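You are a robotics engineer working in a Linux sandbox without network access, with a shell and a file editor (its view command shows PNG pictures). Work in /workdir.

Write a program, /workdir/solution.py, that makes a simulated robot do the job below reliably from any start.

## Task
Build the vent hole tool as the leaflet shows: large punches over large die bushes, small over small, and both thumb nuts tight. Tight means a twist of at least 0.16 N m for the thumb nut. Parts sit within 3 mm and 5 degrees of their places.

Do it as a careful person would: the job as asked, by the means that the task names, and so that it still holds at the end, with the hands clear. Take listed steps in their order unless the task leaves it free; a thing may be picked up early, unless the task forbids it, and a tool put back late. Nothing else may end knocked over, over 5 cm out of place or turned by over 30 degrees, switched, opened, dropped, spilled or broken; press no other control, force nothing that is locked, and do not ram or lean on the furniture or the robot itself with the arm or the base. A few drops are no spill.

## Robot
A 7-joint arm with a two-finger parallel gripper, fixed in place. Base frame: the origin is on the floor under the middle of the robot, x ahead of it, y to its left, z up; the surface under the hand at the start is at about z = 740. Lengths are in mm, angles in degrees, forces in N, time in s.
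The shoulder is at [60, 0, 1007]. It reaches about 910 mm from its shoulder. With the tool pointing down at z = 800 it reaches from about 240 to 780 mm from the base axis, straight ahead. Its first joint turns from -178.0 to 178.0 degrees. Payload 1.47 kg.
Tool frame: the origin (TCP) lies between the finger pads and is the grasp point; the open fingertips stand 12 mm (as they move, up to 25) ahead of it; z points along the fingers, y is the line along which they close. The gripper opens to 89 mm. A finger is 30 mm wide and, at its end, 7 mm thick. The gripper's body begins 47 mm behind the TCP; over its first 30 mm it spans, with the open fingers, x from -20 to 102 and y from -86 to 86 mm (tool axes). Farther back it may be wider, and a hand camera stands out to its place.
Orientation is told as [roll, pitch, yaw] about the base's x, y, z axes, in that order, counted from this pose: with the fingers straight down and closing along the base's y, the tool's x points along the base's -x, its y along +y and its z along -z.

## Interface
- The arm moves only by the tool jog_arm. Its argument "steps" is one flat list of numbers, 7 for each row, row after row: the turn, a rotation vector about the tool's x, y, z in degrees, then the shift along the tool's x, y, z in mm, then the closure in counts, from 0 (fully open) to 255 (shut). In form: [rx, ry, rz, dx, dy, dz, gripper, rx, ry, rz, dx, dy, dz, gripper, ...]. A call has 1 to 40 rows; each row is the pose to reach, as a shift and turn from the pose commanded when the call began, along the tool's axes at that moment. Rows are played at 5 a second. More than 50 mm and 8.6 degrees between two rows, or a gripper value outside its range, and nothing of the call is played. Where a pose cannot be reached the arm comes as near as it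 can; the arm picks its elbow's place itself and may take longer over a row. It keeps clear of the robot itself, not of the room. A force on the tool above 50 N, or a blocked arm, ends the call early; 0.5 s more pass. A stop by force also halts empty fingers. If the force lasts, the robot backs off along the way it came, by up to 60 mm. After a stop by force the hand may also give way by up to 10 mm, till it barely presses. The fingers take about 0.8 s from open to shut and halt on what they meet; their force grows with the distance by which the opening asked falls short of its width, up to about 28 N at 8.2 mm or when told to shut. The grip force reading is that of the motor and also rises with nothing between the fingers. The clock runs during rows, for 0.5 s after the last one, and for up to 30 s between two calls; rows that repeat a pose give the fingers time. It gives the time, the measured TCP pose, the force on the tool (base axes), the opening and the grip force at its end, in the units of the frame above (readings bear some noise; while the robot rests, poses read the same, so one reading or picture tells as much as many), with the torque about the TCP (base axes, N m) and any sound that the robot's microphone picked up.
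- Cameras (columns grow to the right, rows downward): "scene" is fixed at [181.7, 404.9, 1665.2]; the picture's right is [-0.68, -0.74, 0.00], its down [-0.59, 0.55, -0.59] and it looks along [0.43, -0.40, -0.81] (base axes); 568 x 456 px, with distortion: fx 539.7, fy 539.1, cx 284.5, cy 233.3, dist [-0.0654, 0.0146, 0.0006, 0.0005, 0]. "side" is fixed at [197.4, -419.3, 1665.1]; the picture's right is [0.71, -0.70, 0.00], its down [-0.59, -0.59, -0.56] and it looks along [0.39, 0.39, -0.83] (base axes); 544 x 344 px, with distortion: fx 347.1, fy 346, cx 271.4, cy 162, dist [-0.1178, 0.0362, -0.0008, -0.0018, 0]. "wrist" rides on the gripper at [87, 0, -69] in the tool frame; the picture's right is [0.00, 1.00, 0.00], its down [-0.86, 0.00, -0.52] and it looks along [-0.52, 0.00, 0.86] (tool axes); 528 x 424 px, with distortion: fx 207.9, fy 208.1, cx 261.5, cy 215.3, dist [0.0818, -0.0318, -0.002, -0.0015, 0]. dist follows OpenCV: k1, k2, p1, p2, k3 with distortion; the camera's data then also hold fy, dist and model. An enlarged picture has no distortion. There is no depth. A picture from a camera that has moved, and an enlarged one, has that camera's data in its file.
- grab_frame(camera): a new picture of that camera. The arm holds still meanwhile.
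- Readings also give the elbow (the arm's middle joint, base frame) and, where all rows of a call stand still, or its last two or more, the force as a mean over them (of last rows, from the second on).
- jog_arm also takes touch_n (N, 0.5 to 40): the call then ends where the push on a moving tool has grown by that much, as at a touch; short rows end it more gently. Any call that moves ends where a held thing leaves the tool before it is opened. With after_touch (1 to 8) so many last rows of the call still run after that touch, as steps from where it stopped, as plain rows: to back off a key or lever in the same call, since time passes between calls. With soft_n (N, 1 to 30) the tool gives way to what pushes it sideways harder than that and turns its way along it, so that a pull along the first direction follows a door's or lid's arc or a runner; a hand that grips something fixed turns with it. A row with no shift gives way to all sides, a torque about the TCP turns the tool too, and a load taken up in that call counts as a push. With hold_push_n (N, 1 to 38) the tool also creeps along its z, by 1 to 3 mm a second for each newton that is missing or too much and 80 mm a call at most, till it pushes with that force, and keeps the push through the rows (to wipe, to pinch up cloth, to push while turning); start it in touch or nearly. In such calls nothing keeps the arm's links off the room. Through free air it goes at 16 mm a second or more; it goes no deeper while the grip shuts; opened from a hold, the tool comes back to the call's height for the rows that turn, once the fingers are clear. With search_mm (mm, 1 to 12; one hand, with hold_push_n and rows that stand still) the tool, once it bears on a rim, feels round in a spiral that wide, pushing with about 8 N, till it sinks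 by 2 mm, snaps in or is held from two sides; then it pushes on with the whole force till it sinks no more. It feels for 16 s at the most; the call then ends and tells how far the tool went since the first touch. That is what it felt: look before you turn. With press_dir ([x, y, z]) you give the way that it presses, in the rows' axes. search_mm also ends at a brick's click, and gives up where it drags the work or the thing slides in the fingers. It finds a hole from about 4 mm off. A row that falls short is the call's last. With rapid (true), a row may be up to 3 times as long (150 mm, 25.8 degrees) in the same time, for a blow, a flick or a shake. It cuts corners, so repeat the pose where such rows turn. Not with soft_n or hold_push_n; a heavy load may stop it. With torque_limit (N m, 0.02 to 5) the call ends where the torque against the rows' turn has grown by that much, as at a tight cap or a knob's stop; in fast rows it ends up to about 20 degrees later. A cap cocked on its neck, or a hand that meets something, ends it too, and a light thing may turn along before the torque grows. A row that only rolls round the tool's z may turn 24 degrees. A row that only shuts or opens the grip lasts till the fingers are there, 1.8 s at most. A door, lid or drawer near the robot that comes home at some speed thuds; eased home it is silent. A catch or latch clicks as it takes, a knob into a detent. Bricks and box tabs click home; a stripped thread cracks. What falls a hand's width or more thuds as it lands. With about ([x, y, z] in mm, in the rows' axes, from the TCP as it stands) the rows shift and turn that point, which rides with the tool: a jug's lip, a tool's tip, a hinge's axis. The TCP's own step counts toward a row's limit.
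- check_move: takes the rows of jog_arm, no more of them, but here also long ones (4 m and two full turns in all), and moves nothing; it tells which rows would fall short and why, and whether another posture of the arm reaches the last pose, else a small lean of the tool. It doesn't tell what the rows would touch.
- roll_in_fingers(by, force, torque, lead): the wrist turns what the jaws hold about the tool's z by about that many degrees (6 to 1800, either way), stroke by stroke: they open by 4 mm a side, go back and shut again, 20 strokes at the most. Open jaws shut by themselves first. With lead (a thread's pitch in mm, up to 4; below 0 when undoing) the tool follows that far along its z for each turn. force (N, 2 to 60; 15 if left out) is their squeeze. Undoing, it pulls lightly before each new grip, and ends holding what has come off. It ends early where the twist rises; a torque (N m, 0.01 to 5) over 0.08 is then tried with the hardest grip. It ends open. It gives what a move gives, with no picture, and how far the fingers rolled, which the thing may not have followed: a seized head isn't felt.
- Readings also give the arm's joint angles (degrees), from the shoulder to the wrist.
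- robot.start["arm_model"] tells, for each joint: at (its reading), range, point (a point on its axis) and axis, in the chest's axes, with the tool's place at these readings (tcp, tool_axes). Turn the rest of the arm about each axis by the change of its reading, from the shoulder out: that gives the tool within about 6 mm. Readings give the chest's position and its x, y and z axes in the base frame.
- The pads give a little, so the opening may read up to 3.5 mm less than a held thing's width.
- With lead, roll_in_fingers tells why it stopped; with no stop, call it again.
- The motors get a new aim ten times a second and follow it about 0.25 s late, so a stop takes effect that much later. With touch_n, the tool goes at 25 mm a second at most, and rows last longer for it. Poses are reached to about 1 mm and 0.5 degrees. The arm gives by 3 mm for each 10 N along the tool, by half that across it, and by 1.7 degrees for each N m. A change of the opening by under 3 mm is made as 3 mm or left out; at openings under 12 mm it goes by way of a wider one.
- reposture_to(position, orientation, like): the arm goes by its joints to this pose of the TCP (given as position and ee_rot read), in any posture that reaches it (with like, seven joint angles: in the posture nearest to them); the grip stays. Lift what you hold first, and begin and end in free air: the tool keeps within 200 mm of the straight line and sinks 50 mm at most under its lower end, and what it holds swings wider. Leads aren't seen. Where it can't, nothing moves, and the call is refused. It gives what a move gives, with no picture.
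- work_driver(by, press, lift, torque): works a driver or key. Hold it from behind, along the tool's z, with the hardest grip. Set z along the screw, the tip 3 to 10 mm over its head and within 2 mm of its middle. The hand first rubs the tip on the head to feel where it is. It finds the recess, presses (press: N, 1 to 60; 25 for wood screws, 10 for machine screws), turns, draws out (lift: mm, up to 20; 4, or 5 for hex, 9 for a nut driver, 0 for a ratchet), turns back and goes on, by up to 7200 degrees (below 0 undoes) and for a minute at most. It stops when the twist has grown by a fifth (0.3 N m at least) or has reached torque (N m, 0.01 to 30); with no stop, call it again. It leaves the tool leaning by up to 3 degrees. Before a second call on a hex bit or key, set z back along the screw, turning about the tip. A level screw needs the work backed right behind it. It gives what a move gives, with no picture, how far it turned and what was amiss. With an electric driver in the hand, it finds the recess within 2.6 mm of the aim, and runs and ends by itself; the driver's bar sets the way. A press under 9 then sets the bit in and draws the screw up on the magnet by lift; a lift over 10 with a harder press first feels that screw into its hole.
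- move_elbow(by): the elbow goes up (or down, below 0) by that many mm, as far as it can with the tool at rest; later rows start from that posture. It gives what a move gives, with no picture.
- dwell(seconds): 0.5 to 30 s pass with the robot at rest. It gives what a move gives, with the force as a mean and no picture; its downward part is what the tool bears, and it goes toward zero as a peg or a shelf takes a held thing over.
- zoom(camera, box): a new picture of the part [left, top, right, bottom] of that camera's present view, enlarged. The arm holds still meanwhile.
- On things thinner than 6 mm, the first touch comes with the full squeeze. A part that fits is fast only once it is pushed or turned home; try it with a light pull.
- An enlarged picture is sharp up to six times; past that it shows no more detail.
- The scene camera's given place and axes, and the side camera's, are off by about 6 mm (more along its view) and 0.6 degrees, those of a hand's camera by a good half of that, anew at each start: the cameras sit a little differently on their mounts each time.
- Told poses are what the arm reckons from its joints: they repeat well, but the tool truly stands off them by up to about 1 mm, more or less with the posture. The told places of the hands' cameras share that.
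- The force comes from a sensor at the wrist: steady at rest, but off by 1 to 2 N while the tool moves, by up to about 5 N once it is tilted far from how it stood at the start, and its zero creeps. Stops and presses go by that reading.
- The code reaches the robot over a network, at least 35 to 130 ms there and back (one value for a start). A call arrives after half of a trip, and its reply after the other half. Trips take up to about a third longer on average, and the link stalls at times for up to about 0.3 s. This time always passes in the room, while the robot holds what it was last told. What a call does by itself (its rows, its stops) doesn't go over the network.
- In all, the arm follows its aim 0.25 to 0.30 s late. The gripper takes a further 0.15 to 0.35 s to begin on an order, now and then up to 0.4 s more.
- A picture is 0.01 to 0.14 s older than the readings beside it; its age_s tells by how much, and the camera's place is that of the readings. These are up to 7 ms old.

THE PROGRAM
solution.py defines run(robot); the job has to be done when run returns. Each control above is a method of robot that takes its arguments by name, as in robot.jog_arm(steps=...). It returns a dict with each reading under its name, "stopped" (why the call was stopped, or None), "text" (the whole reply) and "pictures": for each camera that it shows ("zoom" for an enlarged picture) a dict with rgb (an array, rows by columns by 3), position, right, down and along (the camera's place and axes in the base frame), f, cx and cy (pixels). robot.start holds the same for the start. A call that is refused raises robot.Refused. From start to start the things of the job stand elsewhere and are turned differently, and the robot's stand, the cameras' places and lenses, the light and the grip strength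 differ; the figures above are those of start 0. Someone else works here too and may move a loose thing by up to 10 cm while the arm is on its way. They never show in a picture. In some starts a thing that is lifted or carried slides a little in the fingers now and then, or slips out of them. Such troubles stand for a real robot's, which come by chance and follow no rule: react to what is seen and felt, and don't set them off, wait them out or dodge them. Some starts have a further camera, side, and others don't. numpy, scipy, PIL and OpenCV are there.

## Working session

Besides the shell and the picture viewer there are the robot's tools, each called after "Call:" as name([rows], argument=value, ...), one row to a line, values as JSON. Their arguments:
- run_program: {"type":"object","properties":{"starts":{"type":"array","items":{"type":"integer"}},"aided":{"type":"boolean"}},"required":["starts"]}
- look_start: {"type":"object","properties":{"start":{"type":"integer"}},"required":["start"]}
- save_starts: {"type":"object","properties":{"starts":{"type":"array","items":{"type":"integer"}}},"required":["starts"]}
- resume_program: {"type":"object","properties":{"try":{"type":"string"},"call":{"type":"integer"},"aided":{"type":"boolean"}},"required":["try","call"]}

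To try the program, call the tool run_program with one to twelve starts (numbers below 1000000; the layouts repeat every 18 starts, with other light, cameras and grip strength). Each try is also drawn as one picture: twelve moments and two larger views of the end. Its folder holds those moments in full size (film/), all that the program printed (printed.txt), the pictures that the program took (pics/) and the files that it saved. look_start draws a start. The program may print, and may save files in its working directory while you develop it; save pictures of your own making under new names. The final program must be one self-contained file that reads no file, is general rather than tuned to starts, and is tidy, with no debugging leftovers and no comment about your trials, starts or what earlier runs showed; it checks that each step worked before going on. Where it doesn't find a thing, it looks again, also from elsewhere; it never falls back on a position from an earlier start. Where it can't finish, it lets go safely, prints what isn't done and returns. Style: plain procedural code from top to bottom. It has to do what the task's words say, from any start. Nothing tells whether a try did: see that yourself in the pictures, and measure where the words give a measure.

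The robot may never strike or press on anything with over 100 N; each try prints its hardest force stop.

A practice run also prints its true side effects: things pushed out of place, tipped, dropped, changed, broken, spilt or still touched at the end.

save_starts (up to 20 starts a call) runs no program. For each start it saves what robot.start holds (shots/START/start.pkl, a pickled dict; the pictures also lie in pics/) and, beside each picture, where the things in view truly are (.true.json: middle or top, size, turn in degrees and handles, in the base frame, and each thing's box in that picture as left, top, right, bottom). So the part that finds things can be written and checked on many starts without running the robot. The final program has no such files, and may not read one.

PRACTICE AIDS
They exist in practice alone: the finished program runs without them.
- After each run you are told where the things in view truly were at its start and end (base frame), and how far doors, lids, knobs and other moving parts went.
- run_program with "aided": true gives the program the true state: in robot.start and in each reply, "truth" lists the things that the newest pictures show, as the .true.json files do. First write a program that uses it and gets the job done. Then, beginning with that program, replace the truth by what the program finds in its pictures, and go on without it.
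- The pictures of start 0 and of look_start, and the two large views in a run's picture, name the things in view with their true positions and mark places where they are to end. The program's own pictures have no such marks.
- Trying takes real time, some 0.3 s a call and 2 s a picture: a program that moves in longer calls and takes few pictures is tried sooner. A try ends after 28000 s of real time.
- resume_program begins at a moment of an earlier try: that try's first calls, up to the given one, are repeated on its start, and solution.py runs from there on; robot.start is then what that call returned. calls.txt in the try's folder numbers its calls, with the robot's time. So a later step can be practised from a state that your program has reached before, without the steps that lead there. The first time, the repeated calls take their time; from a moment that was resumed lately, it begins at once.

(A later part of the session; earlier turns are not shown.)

```bash
cd /workdir && cat src/10_head.py src/12_parts.py src/15_shapes.py src/20_motion.py src/30_vision.py
```

```text
"""Builds the vent hole tool of the leaflet with one arm and its wrist camera."""
from functools import lru_cache

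import cv2
import numpy as np
from scipy.optimize import least_squares
from scipy.spatial.transform import Rotation

import pickle, time, traceback  #DBG
np.set_printoptions(precision=2, suppress=True, linewidth=200)  #DBG
LOG = []  #DBG
def dbg(*a):  #DBG
    with open("dbg.txt", "a") as f: print("%6.1f" % arm.get("reply", {}).get("time", 0), *a, file=f)  #DBG

# Arm and camera. A pose is (point, yaw, tilt): the camera's side of the hand faces along yaw,
# the fingers lean that way by tilt, and the line along which they close stays level.
TABLE = 740.0
SHOULDER = np.array([60.0, 0.0, 1007.0])
FULL_GAP = 88.9
SPARE = 6.0
PAD_HALF = 15.5
MOUNT_AT = np.array([86.9, 0.0, -69.2])
MOUNT_AXES = Rotation.from_euler("zyx", [90, -31.1, 0], degrees=True).as_matrix()
FINGERS_DOWN = np.diag([-1.0, 1.0, -1.0])
UP = np.array([0.0, 0.0, 1.0])

arm = {}
world = {}

# Round parts: outer radius, bore radius, height, chamfer and colour. Punches and nuts are a head on a shank;
# the rubber ring stays round only if the fingers stop at a set opening.
ROUND = {
    "large die bush": dict(r=11.0, bore=6.05, h=22.0, chamfer=1.0, colour="grey"),
    "small die bush": dict(r=8.0, bore=4.05, h=22.0, chamfer=1.0, colour="grey"),
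    "brass spacer": dict(r=11.0, bore=6.4, h=14.0, chamfer=0.5, colour="yellow"),
    "large spring sleeve": dict(r=11.0, bore=6.25, h=22.0, chamfer=1.0, colour="yellow"),
    "small spring sleeve": dict(r=8.0, bore=4.25, h=22.0, chamfer=1.0, colour="red"),
    "large punch": dict(r=9.0, bore=0.0, h=41.0, chamfer=0.5, colour="grey", shank=6.0, head=10.0, point=2.0),
    "small punch": dict(r=7.0, bore=0.0, h=41.0, chamfer=0.5, colour="grey", shank=4.0, head=10.0, point=2.0),
    "buffer ring": dict(r=12.0, bore=6.35, h=8.0, chamfer=0.0, colour="grey", grip=22.0),
    "thumb nut": dict(r=14.5, bore=4.25, h=15.0, chamfer=0.0, colour="yellow", shank=8.0, head=10.5, point=0.0),
}

# Oblong things: length, width, height and holes (place along the length, radius, depth below the top).
POST = 84.0
SEATS = ((-50.0, "small"), (-16.0, "large"), (16.0, "small"), (50.0, "large"))
POST_HOLES = [(-POST, 6.7, 0.0), (POST, 6.7, 0.0)]
POCKETS = [(x, 11.1 if size == "large" else 8.1, 0.0) for x, size in SEATS]
OBLONG = {
    "base": dict(l=210.0, w=70.0, h=22.0, holes=POCKETS),
    "rack": dict(l=190.0, w=50.0, h=24.0, holes=[(-69.0, 4.6, 0.0), (-23.0, 6.7, 0.0), (23.0, 4.6, 0.0), (69.0, 6.7, 0.0)]),
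    "punch guide": dict(l=210.0, w=42.0, h=12.0, holes=POST_HOLES + POCKETS + [(x, r - 5.0 if r > 10 else r - 4.0, 3.0)
                                                                            for x, r, _ in POCKETS]),
    "striker bar": dict(l=210.0, w=34.0, h=10.0, holes=POST_HOLES),
}
POST_SHOULDER, POST_TIP = 96.0, 109.0
PITCH, THREAD_TRAVEL, TIGHT = 1.25, 7.0, 0.25
LEAFLET_WIDTH, LEAFLET_SLANT, LEAFLET_LEAN = 420.0, 297.0, np.radians(30.0)

# For each part, above the table: where its foot ends up and where it first meets the work.
# Then how far above its foot the fingertips take it.
HEIGHTS = {
    "die bush": (10.0, 22.0, 14.0),
    "brass spacer": (22.0, POST_TIP, 6.0),
    "punch guide": (36.0, POST_TIP, 2.5),
    "spring sleeve": (45.0, 48.0, 8.0),
    "punch": (36.0, 67.0, 32.5),
    "striker bar": (77.0, POST_TIP, 2.0),
    "buffer ring": (87.0, POST_TIP, 2.0),
    "thumb nut": (95.5, POST_TIP, 3.0),
}


def heights_of(kind):
    return HEIGHTS[kind.replace("large ", "").replace("small ", "")]


def tip_ahead(gap):
    """How far the fingertips stand ahead of the TCP at this opening."""
    return float(np.interp(gap, [0, 21, 32, 42, 55, 68, 89], [24.2, 25.0, 24.8, 24.0, 22.2, 19.2, 12.3]))


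def hand_boxes(gap):
    """The hand as boxes in the tool frame: fingers, links, palm; then the upper body, camera and bracket."""
    tip, half = tip_ahead(gap), gap / 2.0
    boxes = []
    for x, inner, outer, top, bottom in ((15.5, half, half + 7.0, tip - 40, tip),
                                         (9.0, half, half + 13.0, tip - 45, tip - 7),
                                         (14.0, min(half, 0.5 * half + 7.0), half + 19.0, tip - 62, tip - 38),
                                         (8.0, 20.0, half + 36.0, -75.0, tip - 52),
                                         (8.0, 20.0, 56.0 + 0.35 * gap, -90.0, tip - 64)):
        boxes += [([-x, inner, top], [x, outer, bottom]), ([-x, -outer, top], [x, -inner, bottom])]
    boxes += [([-23, -51, -85], [23, 51, -47]), ([-57, -52, -250], [40, 52, -80]),
              ([76, -18, -100], [110, 18, -64]), ([35, -12, -128], [90, 12, -84])]
    return [(np.array(low, float), np.array(high, float)) for low, high in boxes]


# ---------------------------------------------------------------- moving the arm

def wrap(angle):
    return (angle + 180.0) % 360.0 - 180.0


def heading(yaw):
    return np.array([np.cos(np.radians(yaw)), np.sin(np.radians(yaw)), 0.0])


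def bearing(p):
    return np.degrees(np.arctan2(p[1] - SHOULDER[1], p[0] - SHOULDER[0]))


def radius(p):
    return np.hypot(p[0] - SHOULDER[0], p[1] - SHOULDER[1])


def polar(r, angle, z):
    return np.array([SHOULDER[0], SHOULDER[1], z]) + r * heading(angle)


def at_height(p, z):
    return np.array([p[0], p[1], z], float)


def tool_axes(yaw, tilt=0.0):
    out, c, s = heading(yaw), np.cos(np.radians(tilt)), np.sin(np.radians(tilt))
    return np.column_stack([c * out + s * UP, [out[1], -out[0], 0.0], s * out - c * UP])


def told_pose():
    reply = arm["reply"]
    axes = Rotation.from_euler("xyz", reply["ee_rot"], degrees=True).as_matrix() @ FINGERS_DOWN
    return np.array(reply["position"], float), axes


def yaw_and_tilt(axes):
    yaw = np.degrees(np.arctan2(axes[0, 1], -axes[1, 1]))
    return yaw, np.degrees(np.arctan2(axes[2, 0], -axes[2, 2]))


def stretch(p, axes):
    """Distance from the shoulder to the wrist for this tool pose; the arm is straight at 648."""
    v = p - 247.0 * axes[:, 2] - SHOULDER
    along = v @ axes[:, 2]
    return np.hypot(along, np.linalg.norm(v - along * axes[:, 2]) - 76.0)


def reachable(p, yaw, tilt=0.0, most=643.0):
    axes = tool_axes(yaw, tilt)
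    wrist = p - 247.0 * axes[:, 2]
    return 215.0 < stretch(p, axes) < most and radius(wrist) > 230.0 and abs(wrap(yaw - bearing(wrist))) < 165.0


def counts(gap):
    return float(np.clip(255.0 * (1.0 - gap / FULL_GAP), 0, 255))


def take_reply(reply):
    """After a call that ends where it will, the aim is known only as well as the arm tells its pose."""
    arm["reply"] = reply
    arm["aim"], arm["exact"] = told_pose(), False
    return reply


def play(robot, poses, **options):
    """Runs through (point, axes) poses. Returns why the robot stopped, or None."""
    for first in range(0, len(poses), 40):
        chunk = poses[first:first + 40]
        (p0, axes0), exact = arm["aim"], arm["exact"]
        rows = []
        for p, axes in chunk:
            turn = Rotation.from_matrix(axes0.T @ axes).as_rotvec(degrees=True)
            rows += [*turn, *(axes0.T @ (p - p0)), arm["grip"]]
        reply = take_reply(robot.jog_arm(steps=[round(float(v), 3) for v in rows], **options))
        stop = reply["stopped"] or ("out of reach" if "out of reach" in reply["text"] else None)
        if stop and "as much as was asked" not in stop: dbg("   stop:", stop, told_pose()[0] - chunk[-1][0], reply["ft_force"])  #DBG
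        if "sound" in reply or "heard" in reply["text"]: dbg("   sound:", reply.get("sound"), reply["text"][-150:].replace("\n", " | "))  #DBG
        if stop and "left the tool" in stop:
            arm["lost"] = True
        if stop or "hold_push_n" in options:
            return stop
        arm["aim"], arm["exact"] = chunk[-1], exact
    return None


def aimed_pose():
    return (arm["aim"][0], *yaw_and_tilt(arm["aim"][1]))


def path(start, goal, step=45.0):
    """Rows along a straight line, eased at both ends; the hand never turns through the wrist's end stop."""
    (p0, yaw0, tilt0), (p, yaw, tilt) = start, goal
    turn = wrap(bearing(p) - bearing(p0)) + wrap(yaw - bearing(p)) - wrap(yaw0 - bearing(p0))
    n = int(np.ceil(max(np.linalg.norm(p - p0) / step, np.hypot(turn, tilt - tilt0) / 7.8, 1)))
    parts = np.ones(n) if n == 1 else np.r_[0.5, np.ones(n - 1), 0.4, 0.1]
    return [(p0 + s * (p - p0), tool_axes(yaw0 + s * turn, tilt0 + s * (tilt - tilt0)))
            for s in np.cumsum(parts) / parts.sum()]


def move(robot, p, yaw, tilt=0.0, step=45.0, **options):
    return play(robot, path(aimed_pose(), (p, yaw, tilt), step), **options)


def reposture(robot, p, yaw, tilt, like):
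    """Goes to a pose in free air by the joints, in the posture nearest to like."""
    axes = tool_axes(yaw, tilt)
    angles = Rotation.from_matrix(axes @ FINGERS_DOWN).as_euler("xyz", degrees=True)
    try:
        reply = take_reply(robot.reposture_to(position=[float(v) for v in p], orientation=[float(v) for v in angles],
                                              like=[float(v) for v in like]))
    except robot.Refused as e:
        dbg("   refused", e)  #DBG
        return "refused"
    if not reply["stopped"]:
        arm["aim"], arm["exact"] = (np.array(p, float), axes), True
    return reply["stopped"]


def stand_upright(robot, angle):
    """Brings the hand high above the table, with the elbow up and the joints far from their ends."""
    return reposture(robot, polar(500.0, angle, 1065.0), angle, 21.0, [angle, 15.0, 0.0, 105.0, 0.0, 60.0, 0.0])


def hold_still(robot, rows=2, **options):
    return play(robot, [arm["aim"]] * rows, **options)


def set_gap(robot, gap):
    arm["grip"] = counts(gap)
    return hold_still(robot, 1)


def rise_by(robot, height, step=20.0):
    p, yaw, tilt = aimed_pose()
    return move(robot, p + height * UP, yaw, tilt, step)


def lower_to(robot, z, step, **options):
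    """Straight down in even steps."""
    p, axes = arm["aim"]
    count = max(int(np.ceil((p[2] - z) / step)), 1)
    stop = play(robot, [(at_height(p, h), axes) for h in np.linspace(p[2], z, count + 1)[1:]], **options)
    if stop and "on the row's line" in stop:
        arm["aim"] = (at_height(p, arm["aim"][0][2]), axes)
    return stop


# ---------------------------------------------------------------- taking pictures

def take_view(robot, target, zoom):
    """An enlarged wrist picture about a point, with the tool's pose at that moment."""
    p, axes = told_pose()
    lens = arm["lens"]
    height, width = lens["rgb"].shape[:2]
    ray = MOUNT_AXES.T @ (axes.T @ (target - p) - MOUNT_AT)
    xy = ray[:2] / ray[2]
    r2 = min(xy @ xy, 2.0)
    centre = np.array([lens["cx"], lens["cy"]]) + lens["f"] * xy * (1 + lens["dist"][0] * r2 + lens["dist"][1] * r2 * r2)
    half = np.array([width, height]) / (2.0 * zoom)
    centre = np.clip(centre, half, np.array([width, height]) - half)
    box = [int(round(v)) for v in (*(centre - half), *(centre + half))]
    picture = robot.zoom(camera="wrist", box=box)["pictures"]["zoom"]
    view = {"rgb": picture["rgb"], "f": picture["f"], "centre": np.array([picture["cx"], picture["cy"]]),
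            "tool": (p, axes), "gap": arm["reply"]["finger_gap"]}
    LOG.append(dict(view, time=arm["reply"]["time"], joints=arm["reply"]["joint angles"], tag=arm.get("tag"), target=np.array(target), held=arm.get("held")))  #DBG
    return view


def pose_to_view(target, yaw, tilt, distance):
    """The TCP's place from which the wrist camera looks straight at a point."""
    axes = tool_axes(yaw, tilt)
    return target - axes @ (MOUNT_AT + distance * MOUNT_AXES[:, 2])


# ---------------------------------------------------------------- edges in pictures

def camera_of(view, mount=None):
    """Place and axes of the camera; mount is the measured shift and turn of it on its bracket."""
    mount = arm["mount"] if mount is None else mount
    p, axes = view["tool"]
    nominal = axes @ MOUNT_AXES
    return p + axes @ MOUNT_AT + nominal @ mount[:3], nominal @ cv2.Rodrigues(np.radians(mount[3:]))[0]


def project(view, points, mount=None):
    eye, axes = camera_of(view, mount)
    q = (points - eye) @ axes
    return q[..., :2] / np.maximum(q[..., 2:], 1.0) * view["f"] + view["centre"]


def sample(image, uv):
    flat = np.clip(uv.reshape(-1, 2), -1e4, 1e4).astype(np.float32)
    padded = np.resize(flat, (-(-len(flat) // 256), 256, 2))
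    values = cv2.remap(image, padded, None, cv2.INTER_LINEAR, borderMode=cv2.BORDER_CONSTANT)
    return values.reshape(-1, *image.shape[2:])[:len(flat)].reshape(uv.shape[:-1] + image.shape[2:])


def open_area(view):
    """1 where the picture isn't covered by the hand itself."""
    if "open" not in view:
        mask = np.zeros(view["rgb"].shape[:2], np.uint8)
        p, axes = view["tool"]
        for low, high in hand_boxes(view["gap"])[:-3]:
            corners = np.array(np.meshgrid(*zip(low - 1.5, high + 1.5))).reshape(3, -1).T
            corners[:, 2] = np.maximum(corners[:, 2], -75.0)
            hull = cv2.convexHull(np.clip(project(view, p + corners @ axes.T), -2e4, 2e4).astype(np.int32))
            cv2.fillConvexPoly(mask, hull, 1)
        mask[:3], mask[-3:], mask[:, :3], mask[:, -3:] = 1, 1, 1, 1
        view["open"] = 1.0 - mask.astype(np.float32)
    return view["open"]


def smooth(view):
    if "smooth" not in view:
        view["smooth"] = cv2.GaussianBlur(view["rgb"].astype(np.float32), (0, 0), 0.8)
    return view["smooth"]


def hue_of(pixels):
    logs = np.log(pixels + 6.0)
    return logs - logs.mean(-1, keepdims=True)


def edge_field(image):
    """Edge strength, 0 to 1 and the same in light and shade, times (cos, sin) of twice the edge's angle."""
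    gx, gy = cv2.Sobel(image, -1, 1, 0) / 8, cv2.Sobel(image, -1, 0, 1) / 8
    field = np.dstack([(gx * gx - gy * gy).sum(2), 2 * (gx * gy).sum(2)])
    field /= ((cv2.GaussianBlur(image.mean(2), (0, 0), 2.0) + 20.0) ** 2)[..., None]
    return field / (np.linalg.norm(field, axis=2, keepdims=True) + 0.06 ** 2)


def edge_match(view, uv, normal):
    """How well the picture's edges lie along model edges with these normals, and which of them are in sight."""
    if "edges" not in view:
        view["edges"] = edge_field(smooth(view))
    a, b = normal[..., 0], normal[..., 1]
    field, seen = sample(view["edges"], uv), sample(open_area(view), uv)
    return seen * (field[..., 0] * (a * a - b * b) + field[..., 1] * 2 * a * b), seen


def project_edges(view, points, tangents):
    uv = project(view, points)
    step = project(view, points + 0.2 * tangents) - uv
    return uv, step[..., ::-1] * [-1, 1] / (np.linalg.norm(step, axis=-1, keepdims=True) + 1e-9)


def best_overlay(view, uv, normal, reach, sizes):
    """The model's edges, shifted and scaled as a whole to where they match the picture best."""
    steps = np.arange(-reach, reach + 1.0, 1.5)
    shifts = np.stack(np.meshgrid(steps, steps), -1).reshape(-1, 1, 2)
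    scaled = [uv.mean(0) + size * (uv - uv.mean(0)) for size in sizes]
    scores = np.array([edge_match(view, shape[::2] + shifts, normal[::2])[0].sum(1) for shape in scaled])
    size, shift = np.unravel_index(scores.argmax(), scores.shape)
    edge = scaled[size] + shifts[shift]
    return edge, sample(open_area(view), edge)


def nearest_edges(view, uv, normal, reach):
    """For each model point: the picture's edge next to it and a weight."""
    offsets = np.arange(-np.ceil(reach) - 1, np.ceil(reach) + 1.1, 0.5)
    profile = sample(smooth(view), uv[:, None] + offsets[None, :, None] * normal[:, None])
    slope = np.linalg.norm(profile[:, 2:] - profile[:, :-2], axis=2) / (profile.mean((1, 2))[:, None] + 15.0)
    left, middle, right, offsets = slope[:, :-2], slope[:, 1:-1], slope[:, 2:], offsets[2:-2]
    merit = np.minimum(middle, 0.2) * ((middle >= left) & (middle >= right)) * np.exp(-(offsets / reach) ** 2)
    pick = (np.arange(len(uv)), merit.argmax(1))
    left, middle, right = left[pick], middle[pick], right[pick]
    found = offsets[pick[1]] + np.clip(0.25 * (left - right) / np.minimum(left - 2 * middle + right, -1e-6), -0.5, 0.5)
    seen = np.minimum(sample(open_area(view), uv - reach * normal), sample(open_area(view), uv + reach * normal)) > 0.99
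    return uv + found[:, None] * normal, np.clip((middle - 0.025) / 0.1, 0, 1) * seen * (merit[pick] > 0)


def fit_edges(views, outline, place, start, reaches, calibrate=False):
    """Adjusts the values that place a model until its outline lies on the pictures' edges.

    outline(eye) gives the model's edges as seen from a point in its own frame, place(values) gives
    its origin and axes, reaches tell how far (mm) edges are sought in each round. Beyond 5 mm the
    outline is sought as a whole.
    """
    values, n = np.array(start, float), len(start)
    for reach in reaches:
        origin, axes = place(values)
        pairs = []
        for view in views:
            eye = camera_of(view)[0]
            points, tangents = outline((eye - origin) @ axes)
            scale = view["f"] / np.linalg.norm(eye - origin)
            uv, normal = project_edges(view, origin + points @ axes.T, tangents @ axes.T)
            if reach > 5.0:
                edge, weight = best_overlay(view, uv, normal, reach * scale, np.linspace(0.96, 1.04, 9) if calibrate else [1.0])
            else:
                edge, weight = nearest_edges(view, uv, normal, max(reach * scale, 1.5))
            keep = weight > 0
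            pairs.append((view, points[keep], edge[keep], normal[keep] * (weight[keep] / scale ** 0.5)[:, None]))
        if sum(len(pair[1]) for pair in pairs) < 12:
            break

        def misfit(x):
            origin, axes = place(x[:n])
            mount = x[n:] if calibrate else None
            terms = [((project(view, origin + points @ axes.T, mount) - edge) * normal).sum(1)
                     for view, points, edge, normal in pairs]
            return np.concatenate(terms + [0.02 * (x - first)])

        first = np.r_[values, arm["mount"]] if calibrate else values
        step = least_squares(lambda change: misfit(first + change), np.zeros(len(first)), loss="cauchy",
                             f_scale=max(0.4 * reach, 0.2), max_nfev=8).x
        values = (first + step)[:n]
        if calibrate:
            arm["mount"] = (first + step)[n:]
    return values


def support(views, outline, origin, axes):
    """The share of a placed model's outline that the pictures bear out; -1 if none shows it."""
    total, count = 0.0, 0.0
    for view in views:
        points, tangents = outline((camera_of(view)[0] - origin) @ axes)
        match, seen = edge_match(view, *project_edges(view, origin + points @ axes.T, tangents @ axes.T))
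        if seen.mean() > 0.2:
            total, count = total + match.sum(), count + seen.sum()
    return total / count if count else -1.0


def views_of(views, p):
    return [view for view in views if sample(open_area(view), project(view, p[None]))[0] > 0.5]


# ---------------------------------------------------------------- searching a level plane

def flattened(views, z, corner, shape, cell):
    """Each picture laid on the plane at height z, rows along x and columns along y: (window, pixels, valid)."""
    for view in views:
        eye, axes = camera_of(view)
        lens = np.array([[view["f"], 0, view["centre"][0]], [0, view["f"], view["centre"][1]], [0, 0, 1]])
        warp = lens @ axes.T @ np.column_stack([[0, cell, 0], [cell, 0, 0], at_height(corner, z) - eye])
        flags = cv2.INTER_LINEAR | cv2.WARP_INVERSE_MAP
        seen = cv2.erode(cv2.warpPerspective(open_area(view), warp, shape[::-1], flags=flags), np.ones((5, 5)))
        seen *= warp[2, 0] * np.arange(shape[1]) + warp[2, 1] * np.arange(shape[0])[:, None] + warp[2, 2] > 20
        x, y, w, h = cv2.boundingRect((seen > 0).astype(np.uint8))
        if w and h:
            blur = 0.4 * cell * view["f"] / abs(eye[2] - z)
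            source = cv2.GaussianBlur(smooth(view), (0, 0), blur) if blur > 0.7 else smooth(view)
            flat = cv2.warpPerspective(source, warp @ [[1, 0, x], [0, 1, y], [0, 0, 1]], (w, h), flags=flags)
            yield np.s_[y:y + h, x:x + w], flat, seen[y:y + h, x:x + w]


def plane_mean(views, z, region, measure):
    """The mean over the pictures of what measure makes of them on the plane at height z."""
    total, weight = None, np.zeros(region[1], np.float32)
    for window, flat, seen in flattened(views, z, *region):
        values = measure(flat) * seen[..., None]
        if total is None:
            total = np.zeros(region[1] + values.shape[2:], np.float32)
        total[window] += values
        weight[window] += seen
    return np.zeros(region[1] + (2,), np.float32) if total is None else total / np.maximum(weight, 1.0)[..., None]


def off_table(image):
    """0 where a picture has the table's hue, in light or shade, and 1 where it has another."""
    off = np.linalg.norm(hue_of(cv2.GaussianBlur(image, (0, 0), 1.0)) - world["hue"], axis=2, keepdims=True)
    return np.clip((off - 0.012) / 0.025, 0.0, 1.0)


def plane_match(field, points, tangents, cell):
    """The match of a flat outline with a plane's edge field, for every place of the outline's origin."""
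    half = int(np.abs(points[:, :2]).max() / cell) + 3
    kernel = np.zeros((2 * half + 1, 2 * half + 1, 2), np.float32)
    a, b = tangents[:, 1], tangents[:, 0]
    low = np.floor(points[:, :2] / cell).astype(int)
    part = points[:, :2] / cell - low
    for i, j in ((0, 0), (0, 1), (1, 0), (1, 1)):
        share = np.abs(1 - i - part[:, 0]) * np.abs(1 - j - part[:, 1]) / len(points)
        np.add.at(kernel, (low[:, 0] + half + i, low[:, 1] + half + j), np.c_[b * b - a * a, -2 * a * b] * share[:, None])
    return sum(cv2.filter2D(field[..., k], -1, kernel[..., k], borderType=cv2.BORDER_CONSTANT) for k in (0, 1))


def peaks(score, count, apart):
    score, found = score.copy(), []
    for _ in range(count):
        i, j = np.unravel_index(score.argmax(), score.shape)
        found.append((i, j, score[i, j]))
        score[max(i - apart, 0):i + apart + 1, max(j - apart, 0):j + apart + 1] = -1
    return found
```

```bash
cd /workdir && cat src/35_models.py src/40_find.py
```

```text
# ---------------------------------------------------------------- outlines of the things

def ring(x, r, z, count=None):
    angle = np.linspace(0, 2 * np.pi, count or int(16 + 3 * r), endpoint=False)
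    c, s = np.cos(angle), np.sin(angle)
    return np.c_[x + r * c, r * s, np.full(len(c), z)], np.c_[-s, c, 0 * c]


def segment(a, b, spacing=2.0):
    a, b = np.array(a, float), np.array(b, float)
    length = np.linalg.norm(b - a)
    count = max(int(length / spacing), 2)
    return a + np.outer((np.arange(count) + 0.5) / count, b - a), np.tile((b - a) / length, (count, 1))


def flanks(x, r, low, high, eye, spacing=2.0):
    """The two contour lines of an upright cylinder."""
    toward = np.arctan2(eye[1], eye[0] - x)
    spread = np.arccos(min(r / max(np.hypot(eye[0] - x, eye[1]), 1e-6), 1.0))
    feet = [(x + r * np.cos(a), r * np.sin(a)) for a in (toward - spread, toward + spread)]
    return [segment((*foot, low), (*foot, high), spacing) for foot in feet]


def joined(pieces):
    return np.vstack([p for p, _ in pieces]), np.vstack([t for _, t in pieces])


def cylinder_outline(r, low, high, chamfers, eye, bore, inner_edges):
    """What shows of a chamfered cylinder: its contour and, with inner_edges, the near rim of the end in view."""
    sight = eye - [0, 0, (low + high) / 2]
    side_on = np.hypot(*sight[:2]) / np.linalg.norm(sight)
    pieces = []
    if side_on * (high - low) > 2.5 and np.hypot(*sight[:2]) > 2 * r:
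        pieces += flanks(0.0, r, low + chamfers[0], high - chamfers[1], eye, 1.5 / side_on)
    for z, outward, chamfer in ((low, -1.0, chamfers[0]), (high, 1.0, chamfers[1])):
        points, tangents = ring(0.0, r, z - outward * chamfer)
        near = ((eye - points)[:, :2] * points[:, :2]).sum(1) / r > 0.12 * np.linalg.norm(sight)
        if outward * (eye[2] - z) <= 0:
            pieces.append((points[near], tangents[near]))
            continue
        shown = ~near | (inner_edges and chamfer != 0.5 and side_on < 0.95)
        pieces.append((points[shown], tangents[shown]))
        if inner_edges and chamfer and side_on < 0.95:
            pieces.append((ring(0.0, r - chamfer, z, len(points))[0][near], tangents[near]))
        if bore and side_on < 0.95:
            pieces.append(ring(0.0, bore, z, 48))
    points, tangents = joined(pieces)
    across_sight = np.abs(tangents @ sight) < 0.88 * np.linalg.norm(sight)
    return points[across_sight | (tangents[:, 2] != 0)], tangents[across_sight | (tangents[:, 2] != 0)]


def round_outline(kind, eye):
    shape = ROUND[kind]
    r, h, chamfer = shape["r"], shape["h"], shape["chamfer"]
    if "shank" not in shape:
        return cylinder_outline(r, 0.0, h, (chamfer, chamfer), eye, shape["bore"], True)
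    neck = h - shape["head"]
    points, tangents = cylinder_outline(shape["shank"], 0.0, neck, (shape["point"], 0.0), eye, shape["bore"], shape["bore"] > 0)
    shown = points[:, 2] < neck
    if eye[2] > neck:
        crossing = points + (eye - points) * ((neck - points[:, 2]) / (eye[2] - points[:, 2]))[:, None]
        shown &= np.hypot(crossing[:, 0], crossing[:, 1]) > r + 0.5
    return joined([(points[shown], tangents[shown]),
                   cylinder_outline(r, neck, h, (0.3, chamfer), eye, shape["bore"] * (eye[2] > neck), shape["bore"] > 0)])


def oblong_top(kind):
    shape = OBLONG[kind]
    x, y, h = shape["l"] / 2, shape["w"] / 2, shape["h"]
    corners = [(-x, -y, h), (x, -y, h), (x, y, h), (-x, y, h)]
    sides = [segment(corners[k - 1], corners[k], 4.0 if k % 2 else 1.5) for k in range(4)]
    return joined(sides + [ring(at, r, h - depth) for at, r, depth in shape["holes"]])


def base_outline(eye):
    pieces = [oblong_top("base")]
    for x in (-POST, POST):
        pieces += flanks(x, 5.95, 40.0, POST_SHOULDER - 2, eye, 3.0) + [ring(x, 3.0, POST_TIP)]
        pieces += flanks(x, 3.95, POST_SHOULDER + 3, POST_TIP - 2, eye)
    return joined(pieces)


def leaflet_outline():
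    """The sheet's lower edge and sides, and the upright lines that frame its lowest drawings."""
    def on_sheet(x, s):
        return x, -s * np.sin(LEAFLET_LEAN), 2.0 + s * np.cos(LEAFLET_LEAN)
    half = LEAFLET_WIDTH / 2
    return joined([segment(on_sheet(-half, 0), on_sheet(half, 0), 8.0)]
                  + [segment(on_sheet(x, 3), on_sheet(x, 90), 3.0) for x in (-half, half)])


def outline_of(kind):
    if kind in ROUND:
        return lambda eye: round_outline(kind, eye)
    if kind == "base":
        return base_outline
    fixed = leaflet_outline() if kind == "leaflet" else oblong_top(kind)
    return lambda eye: fixed


def yawed(yaw):
    return np.column_stack([heading(yaw), heading(yaw + 90), UP])


def neck_of(kind):
    """The height at which a round part's widest piece begins."""
    return ROUND[kind]["h"] - ROUND[kind].get("head", ROUND[kind]["h"])


def lying_pitch(kind):
    """How far from upright a round part is when it lies on its side; a punch rests on its head and its point."""
    return np.degrees(np.arctan2(neck_of(kind), ROUND[kind]["r"] - ROUND[kind]["shank"])) if "punch" in kind else 90.0


def middle_height(kind, pitch):
    """How far the middle of a round part is above its lowest point."""
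    r, h = ROUND[kind]["r"], ROUND[kind]["h"]
    rims = ((0.0, ROUND[kind].get("shank", r)), (neck_of(kind), r), (h, r))
    return max(size * np.sin(np.radians(pitch)) + (h / 2 - at) * np.cos(np.radians(pitch)) for at, size in rims)


def new_thing(kind, x, y, yaw=0.0, pitch=0.0, z=TABLE):
    """A thing whose middle is over (x, y) and whose lowest point is at z. Its top leans toward yaw by pitch."""
    return {"kind": kind, "x": float(x), "y": float(y), "z": z, "yaw": float(yaw), "pitch": float(pitch),
            "support": 0.0, "kinds": {kind: 1.0}}


def part_about(kind, middle, axis):
    """The round part with this middle and axis. Close to a natural rest, it is taken to be in it."""
    axis = axis if neck_of(kind) or axis[2] > 0 else -axis
    pitch = np.degrees(np.arccos(np.clip(axis[2], -1.0, 1.0)))
    rests = [rest for rest in (0.0, lying_pitch(kind), 180.0) if abs(pitch - rest) < 7.0]
    pitch = rests[0] if rests else pitch
    z = middle[2] - middle_height(kind, pitch)
    return new_thing(kind, *middle[:2], np.degrees(np.arctan2(axis[1], axis[0])), pitch, TABLE if rests and abs(z - TABLE) < 2.5 else z)


def pose_of(thing):
    """Origin (middle of the foot) and axes of a thing."""
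    if thing["pitch"] == 0.0:
        return spot(thing), yawed(thing["yaw"])
    axes = yawed(thing["yaw"]) @ cv2.Rodrigues(np.radians([0.0, thing["pitch"], 0.0]))[0]
    return middle_of(thing) - ROUND[thing["kind"]]["h"] / 2 * axes[:, 2], axes


def spot(thing):
    return np.array([thing["x"], thing["y"], thing["z"]])


def middle_of(thing):
    return spot(thing) + middle_height(thing["kind"], thing["pitch"]) * UP


def height_of(thing):
    if thing["kind"] in ROUND:
        return middle_height(thing["kind"], thing["pitch"]) + middle_height(thing["kind"], 180.0 - thing["pitch"])
    return OBLONG[thing["kind"]]["h"] if thing["kind"] in OBLONG else 0.0


def width_of(kind):
    return 2 * ROUND[kind]["r"] if kind in ROUND else OBLONG[kind]["w"]


def top_of(thing):
    return spot(thing) + height_of(thing) * UP


def is_lying(thing):
    return 0.0 < thing["pitch"] < 180.0


def is_stray(thing):
    """Whether a loose part rests on or against something else, not plainly on the table."""
    return thing["z"] != TABLE


def outline_in_place(thing):
    """The outline of a thing, less what the work hides of it."""
    whole, (origin, axes) = outline_of(thing["kind"]), pose_of(thing)
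    others = [other for other in world["fixed"] + world["built"] if distance_from([other], spot(thing)) < 100.0
              and (other["kind"] != thing["kind"] or np.linalg.norm(spot(other) - spot(thing)) > 3.0)]

    def outline(eye):
        points, tangents = whole(eye)
        sight = (eye - points) / np.linalg.norm(eye - points, axis=1, keepdims=True)
        rays = points[:, None] + np.arange(2.0, 110.0, 3.0)[:, None] * sight[:, None]
        shown = distance_from(others, origin + rays @ axes.T).min(1) > -0.3
        return (points[shown], tangents[shown]) if shown.mean() > 0.45 else (points, tangents)

    return outline if thing["z"] > TABLE + 5.0 else whole


def refine(views, thing, reaches, calibrate=False):
    """Fits a thing's place to the pictures and notes how well they bear it out."""
    names = ["x", "y"] + ["yaw"] * (thing["kind"] not in ROUND) + ["z"] * calibrate
    values = fit_edges(views, outline_in_place(thing), lambda v: pose_of({**thing, **dict(zip(names, v))}),
                       [thing[name] for name in names], reaches, calibrate)
    thing.update(zip(names, values))
    thing["support"] = support(views, outline_in_place(thing), *pose_of(thing))
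    return thing


def refine_freely(views, thing, reaches):
    """The round part with its height and its lean fitted as well, which takes pictures from several sides."""
    kind, middle, axes = thing["kind"], middle_of(thing), pose_of(thing)[1]

    def place(values):
        turned = axes @ cv2.Rodrigues(np.radians([3.0 * values[3], 3.0 * values[4], 0.0]))[0]
        return middle + values[:3] - ROUND[kind]["h"] / 2 * turned[:, 2], turned

    values = fit_edges(views, outline_in_place(thing), place, np.zeros(5), reaches)
    fitted = part_about(kind, middle + values[:3], place(values)[1][:, 2])
    return dict(fitted, support=support(views, outline_in_place(fitted), *place(values)))


def solids_of(thing):
    """A thing as boxes and cylinders: (origin, axes, half sizes, is a cylinder about its z)."""
    origin, axes = pose_of(thing)
    kind = thing["kind"]

    def solid(centre, half, is_round=False, turn=np.eye(3)):
        return origin + axes @ np.array(centre, float), axes @ turn, np.array(half, float), is_round

    if kind in ROUND:
        shape = ROUND[kind]
        return [solid((0, 0, shape["h"] / 2), (shape["r"], shape["r"], shape["h"] / 2), True)]
    if kind == "leaflet":
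        back, high = LEAFLET_SLANT * np.sin(LEAFLET_LEAN), LEAFLET_SLANT * np.cos(LEAFLET_LEAN)
        half = (LEAFLET_WIDTH / 2 + 3, 5, LEAFLET_SLANT / 2 + 3)
        return [solid((0, -back / 2, high / 2), half, turn=Rotation.from_rotvec([LEAFLET_LEAN, 0, 0]).as_matrix()),
                solid((0, -back, high / 4), (LEAFLET_WIDTH / 2 + 3, back / 2, high / 4))]
    shape = OBLONG[kind]
    solids = [solid((0, 0, shape["h"] / 2), (shape["l"] / 2, shape["w"] / 2, shape["h"] / 2))]
    if kind == "base":
        solids.append(solid((0, 0, 4.5), (123, 12, 4.5)))
        solids += [solid((x, 0, POST_TIP / 2), (6, 6, POST_TIP / 2), True) for x in (-POST, POST)]
    return solids


def distance_to(solid, points):
    """Signed distance of points from a solid."""
    origin, axes, half, is_round = solid
    q = np.abs((points - origin) @ axes)
    if is_round:
        excess = np.stack([np.hypot(q[..., 0], q[..., 1]) - half[0], q[..., 2] - half[2]], -1)
    else:
        excess = q - half
    return np.linalg.norm(np.maximum(excess, 0), axis=-1) + np.minimum(excess.max(-1), 0)


def distance_from(things, points):
    gaps = [distance_to(solid, points) for thing in things for solid in solids_of(thing)]
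    return np.min(gaps, axis=0) if gaps else np.full(points.shape[:-1], 1e3)


# ---------------------------------------------------------------- finding the things

def region_about(p, half, cell):
    return np.array([p[0] - half, p[1] - half]), (int(2 * half / cell),) * 2, cell


def whole_table(cell):
    return np.array([200.0, -700.0]), (int(780 / cell), int(1560 / cell)), cell


def cells_of(region, z):
    corner, shape, cell = region
    return np.dstack(np.meshgrid(*(corner[k] + cell * np.arange(shape[k]) for k in (0, 1)), z, indexing="ij"))


def colour_seen(views, points):
    """Redness and yellowness of a patch, relative to the table's colour; glare is discounted."""
    tints = []
    for view in views:
        uv = project(view, points)
        seen = sample(open_area(view), uv) > 0.99
        if seen.mean() > 0.5:
            if "table" not in view:
                pixels = smooth(view)[::6, ::6][open_area(view)[::6, ::6] > 0]
                plain = pixels[np.ptp(pixels, axis=1) < 0.35 * pixels.max(1)]
                view["table"] = np.median(plain if len(plain) > 50 else pixels, axis=0) + 4.0
            r, g, b = (np.median(sample(smooth(view), uv[seen]), axis=0) + 4.0) / view["table"]
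            tints.append((np.log(r / g), np.log(g / b)))
    return max(tints, key=lambda tint: np.hypot(*tint)) if tints else None


def table_hue(views, base):
    points = spot(base) + ring(0.0, 170.0, 0.0)[0]
    pixels = [sample(smooth(view), uv)[sample(open_area(view), uv) > 0.99] for view in views for uv in [project(view, points)]]
    return np.median(hue_of(np.vstack(pixels)), axis=0)


def colour_of(views, thing):
    origin, axes = pose_of(thing)
    if thing["kind"] not in ROUND:
        points = segment((-70, 13, height_of(thing)), (70, 13, height_of(thing)), 5.0)[0]
    elif 30.0 < thing["pitch"] < 150.0:
        shape = ROUND[thing["kind"]]
        points = np.vstack([segment((-0.8 * shape["r"], side * shape["r"], neck_of(thing["kind"]) + 1),
                                    (-0.8 * shape["r"], side * shape["r"], shape["h"] - 1), 1.0)[0] for side in (-0.5, 0.0, 0.5)])
    else:
        shape = ROUND[thing["kind"]]
        points = ring(0.0, (shape["r"] + shape["bore"]) / 2, shape["h"])[0]
    tint = colour_seen(views, origin + points @ axes.T)
    thing["tint"] = tint  #DBG
    if tint is None:
        return None
    redness, yellowness = tint
    if yellowness < -0.2 and redness < -0.15:
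        return "blue"
    if redness > 0.3 and redness > 1.3 * yellowness:
        return "red"
    return "yellow" if yellowness > 0.25 else "grey"


def find_oblong(views, kind, region, others=()):
    """The best place of the base, the rack or a bar in a region, or None."""
    corner, shape, cell = region
    field = plane_mean(views, TABLE + OBLONG[kind]["h"], region, edge_field)
    points, tangents = oblong_top(kind)
    guesses = []
    for yaw in np.arange(0.0, 180.0, 3.0):
        score = plane_match(field, points @ yawed(yaw).T, tangents @ yawed(yaw).T, cell)
        guesses += [(value, *(corner + cell * np.array([i, j])), yaw) for i, j, value in peaks(score, 3, int(40 / cell))]
    found = []
    for _, x, y, yaw in sorted(guesses, reverse=True):
        p = np.array([x, y, TABLE + 5])
        if len(found) < 6 and distance_from(others, p) > 10 and all(np.hypot(x - t["x"], y - t["y"]) > 12 for t in found):
            shown = views_of(views, p + 70 * heading(yaw)) + views_of(views, p - 70 * heading(yaw))
            shown = [view for view in views if any(view is other for other in shown)]
            found += [refine(shown, new_thing(kind, x, y, yaw + turn), (5.0, 2.5, 1.2)) for turn in (0, 180)]
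    if kind == "striker bar":
        found = [thing for thing in found if colour_of(views, thing) == "blue"]
    best = max(found, key=lambda thing: thing["support"], default=None)
    dbg("oblong", kind, [(round(t["x"]), round(t["y"]), round(t["yaw"]), round(float(t["support"]), 2)) for t in found])  #DBG
    return best if best and best["support"] > (0.25 if kind == "base" else 0.4) else None


def find_leaflet(views, others):
    corner, _, cell = region = whole_table(3.0)
    field = plane_mean(views, TABLE + 2.0, region, edge_field)
    points, tangents = segment((-LEAFLET_WIDTH / 2, 0, 0), (LEAFLET_WIDTH / 2, 0, 0), 3.0)
    guesses = []
    for yaw in np.arange(30.0, 170.0, 1.0):
        score = plane_match(field, points @ yawed(yaw).T, tangents @ yawed(yaw).T, cell)
        score[:int((600 - corner[0]) / cell)] = 0
        guesses += [(value, *(corner + cell * np.array([i, j])), yaw) for i, j, value in peaks(score, 3, 3)]
    points, tangents = leaflet_outline()
    tried = []
    for _, x, y, yaw in sorted(guesses, reverse=True)[:40]:
        origins = np.array([x, y, TABLE]) + np.outer(np.arange(-120.0, 121.0, 1.5), heading(yaw))
        placed, along = origins[:, None] + points @ yawed(yaw).T, tangents @ yawed(yaw).T
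        match, seen = np.sum([edge_match(view, *project_edges(view, placed, along)) for view in views], axis=0)
        score = (match / np.maximum(seen, 1.0)).mean(1)
        tried.append((score.max(), *origins[score.argmax(), :2], yaw))
    found = [refine(views, new_thing("leaflet", x, y, yaw), (3.0, 1.5)) for _, x, y, yaw in sorted(tried, reverse=True)[:4]]
    dbg("leaflet", [(round(t["x"]), round(t["y"]), round(t["yaw"]), round(float(t["support"]), 2)) for t in found], np.array(sorted(tried, reverse=True)[:4])[:, 0])  #DBG
    found = [thing for thing in found if thing["support"] > 0.3 and distance_from(others, spot(thing)) > 20]
    return max(found, key=lambda thing: thing["support"], default=None)


def hidden_by(things, eye, p):
    return distance_from(things, p + np.outer(np.arange(4.0, 300.0, 3.0), (eye - p) / np.linalg.norm(eye - p))).min() < 0


def top_circles(kind):
    part = ROUND[kind]
    return joined([ring(0.0, part["r"] - 0.3, 0.0, 60)] + ([ring(0.0, part["bore"], 0.0, 40)] if part["bore"] else []))


def find_standing(views, others):
    """The round parts that stand on the table clear of the other things, the surest first."""
    corner, _, cell = region = whole_table(1.0)
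    fields = {h: plane_mean(views, TABLE + h, region, edge_field) for h in {part["h"] for part in ROUND.values()}}
    fitted = []
    for kind, part in ROUND.items():
        for i, j, value in peaks(plane_match(fields[part["h"]], *top_circles(kind), cell), 40, 8):
            thing = new_thing(kind, *(corner + cell * np.array([i, j])))
            if (value > 0.22 and 200 < radius(spot(thing)) < 920
                    and distance_from(others, spot(thing) + 2 * UP) > 0.7 * part.get("shank", part["r"])):
                shown = [v for v in views_of(views, top_of(thing)) if not hidden_by(others, camera_of(v)[0], top_of(thing))]
                if shown and colour_of(shown, thing) == part["colour"]:
                    fitted.append(refine(shown, thing, (1.2, 0.6)))
    found = []
    for thing in sorted(fitted, key=lambda thing: -thing["support"]):
        shown = views_of(views, top_of(thing))
        taken = [other for other in found if np.hypot(thing["x"] - other["x"], thing["y"] - other["y"]) < 15
                 or np.mean([apart_in(view, thing, other) < 7 for view in shown] or [1]) > 0.4]
        if thing["support"] > 0.36 and not taken:
            thing["kinds"] = {}
            found.append(thing)
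        for other in taken or [thing]:
            other["kinds"].setdefault(thing["kind"], thing["support"])
    return found


def outline_from_above(thing, lines=()):
    """A round part's edges, and any further lines on it, as they show from high above its middle."""
    origin, axes = pose_of(thing)
    points, tangents = joined([round_outline(thing["kind"], (1e4 * UP - origin) @ axes), *lines])
    tangents = (tangents @ axes.T)[:, :2]
    return origin + points @ axes.T, tangents / np.linalg.norm(tangents, axis=1, keepdims=True)


def has_room(thing, others):
    """Whether a part could be there: its head isn't inside another part, and its highest edge stands clear."""
    kind, (origin, axes) = thing["kind"], pose_of(thing)
    rims = origin + np.vstack([ring(0.0, ROUND[kind]["r"], z)[0] for z in (neck_of(kind), ROUND[kind]["h"])]) @ axes.T
    return (thing["z"] > TABLE - 3.0 and distance_from([other for other in others if other["kind"] in ROUND], rims.mean(0)) > 2.5
            and distance_from(others, rims[rims[:, 2] > rims[:, 2].max() - 3.0]).mean() > 2.5)


def find_anyhow(views, kind, centre, others):
    """The likeliest places near a point of a part that may rest at any height and lean any way.

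    The first picture looks straight down and gives the guesses; the others bear them out.
    """
    _, _, cell = region = region_about(centre, 135.0, 1.0)
    attitudes = [new_thing(kind, 0.0, 0.0, yaw, pitch) for pitch in np.arange(0.0, 181.0 if neck_of(kind) else 91.0, 18.0)
                 for yaw in np.linspace(0.0, 360.0, 1 + int(ROUND[kind]["h"] * np.sin(np.radians(pitch))), endpoint=False)]
    patterns, guesses = [outline_from_above(attitude) for attitude in attitudes], []
    for z in TABLE + np.array([10.0, 32.0, 55.0, 80.0, 105.0]):
        cells = cells_of(region, z)
        field = plane_mean(views[:1], z, region, edge_field)
        scores = np.array([plane_match(field, *pattern, cell) for pattern in patterns])
        possible = (z < TABLE + 20.0) | (distance_from(others, cells - 12.0 * UP) < 20.0)
        for i, j, _ in peaks(scores.max(0) * possible, 12, 6):
            sight = Rotation.align_vectors([camera_of(views[0])[0] - cells[i, j]], [UP])[0]
            guesses.append(part_about(kind, cells[i, j], sight.apply(pose_of(attitudes[scores[:, i, j].argmax()])[1][:, 2])))
    fitted = [refine_freely(views, refine_freely(views, guess, (9.0, 2.0)), (2.0, 1.2, 0.7))
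              for guess in guesses if colour_of(views[:1], guess) == ROUND[kind]["colour"]]
    found = []
    for thing in sorted(fitted, key=lambda thing: -thing["support"]):
        if thing["support"] > 0.35 and has_room(thing, others + found):
            found.append(thing)
    dbg("anyhow", len(guesses), [brief(t) for t in found[:4]])  #DBG
    return found


def lying_pattern(kind, yaw, cell):
    """A lying part from above: its edges, with lines along its shaded side, and a filter for the area it covers."""
    shape, neck = ROUND[kind], neck_of(kind)
    r, low, high = (shape["shank"], 0.0, neck) if "punch" in kind else (shape["r"], neck, shape["h"])
    lines = [segment((-r, side * r, low + 2), (-r, side * r, high - 2), 1.5) for side in (-0.5, -0.2, 0.2, 0.5)]
    steps = cell * np.arange(-int(27 / cell), int(27 / cell) + 1)
    along, across, _ = (np.dstack(np.meshgrid(steps, steps, 0.0, indexing="ij")) @ yawed(yaw)).transpose(2, 0, 1)
    half_width = np.where(along + shape["h"] / 2 < neck, shape.get("shank", 0.0), shape["r"])
    outside = np.maximum(np.abs(across) - half_width, np.abs(along) - shape["h"] / 2)
    area, rim = np.clip(-outside, 0.0, 3.0), np.clip(2.5 - np.abs(outside - 2.5), 0.0, 1.0)
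    return (*outline_from_above(new_thing(kind, 0.0, 0.0, yaw, lying_pitch(kind)), lines),
            np.float32(area / area.sum() - rim / rim.sum()))


def find_lying(views, kind, region, others, count):
    """The likeliest places in a region of a part that lies on its side on the table."""
    _, shape, cell = region
    cells, z = cells_of(region, TABLE + 3.0), TABLE + ROUND[kind]["r"]
    field, cover = plane_mean(views, z, region, edge_field), plane_mean(views, z, region, off_table)[..., 0]
    best, best_yaw = np.zeros(shape), np.zeros(shape)
    for yaw in np.arange(0.0, 360.0 if neck_of(kind) else 180.0, 4.0 if cell < 1.0 else 12.0):
        points, tangents, area = lying_pattern(kind, yaw, cell)
        score = 0.5 * plane_match(field, points, tangents, cell) + 0.5 * cv2.filter2D(cover, -1, area)
        best_yaw[score > best], best = yaw, np.maximum(best, score)
    found = [dict(new_thing(kind, *cells[i, j, :2], best_yaw[i, j], lying_pitch(kind)), support=value)
             for i, j, value in peaks(best * (distance_from(others, cells) > 3.0), count, int(15 / cell))]
    return [thing for thing in found if thing["support"] > 0.25 and 250.0 < radius(spot(thing)) < 920.0
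            and colour_of(views, thing) == ROUND[kind]["colour"]]


def apart_in(view, thing, other):
    """How far (mm) the top of one part lies from the axis of another, as a picture shows them."""
    line = project(view, spot(other) + np.outer(np.linspace(0, height_of(other), 6), UP))
    scale = view["f"] / np.linalg.norm(camera_of(view)[0] - top_of(thing))
    return np.linalg.norm(line - project(view, top_of(thing)), axis=1).min() / scale
```

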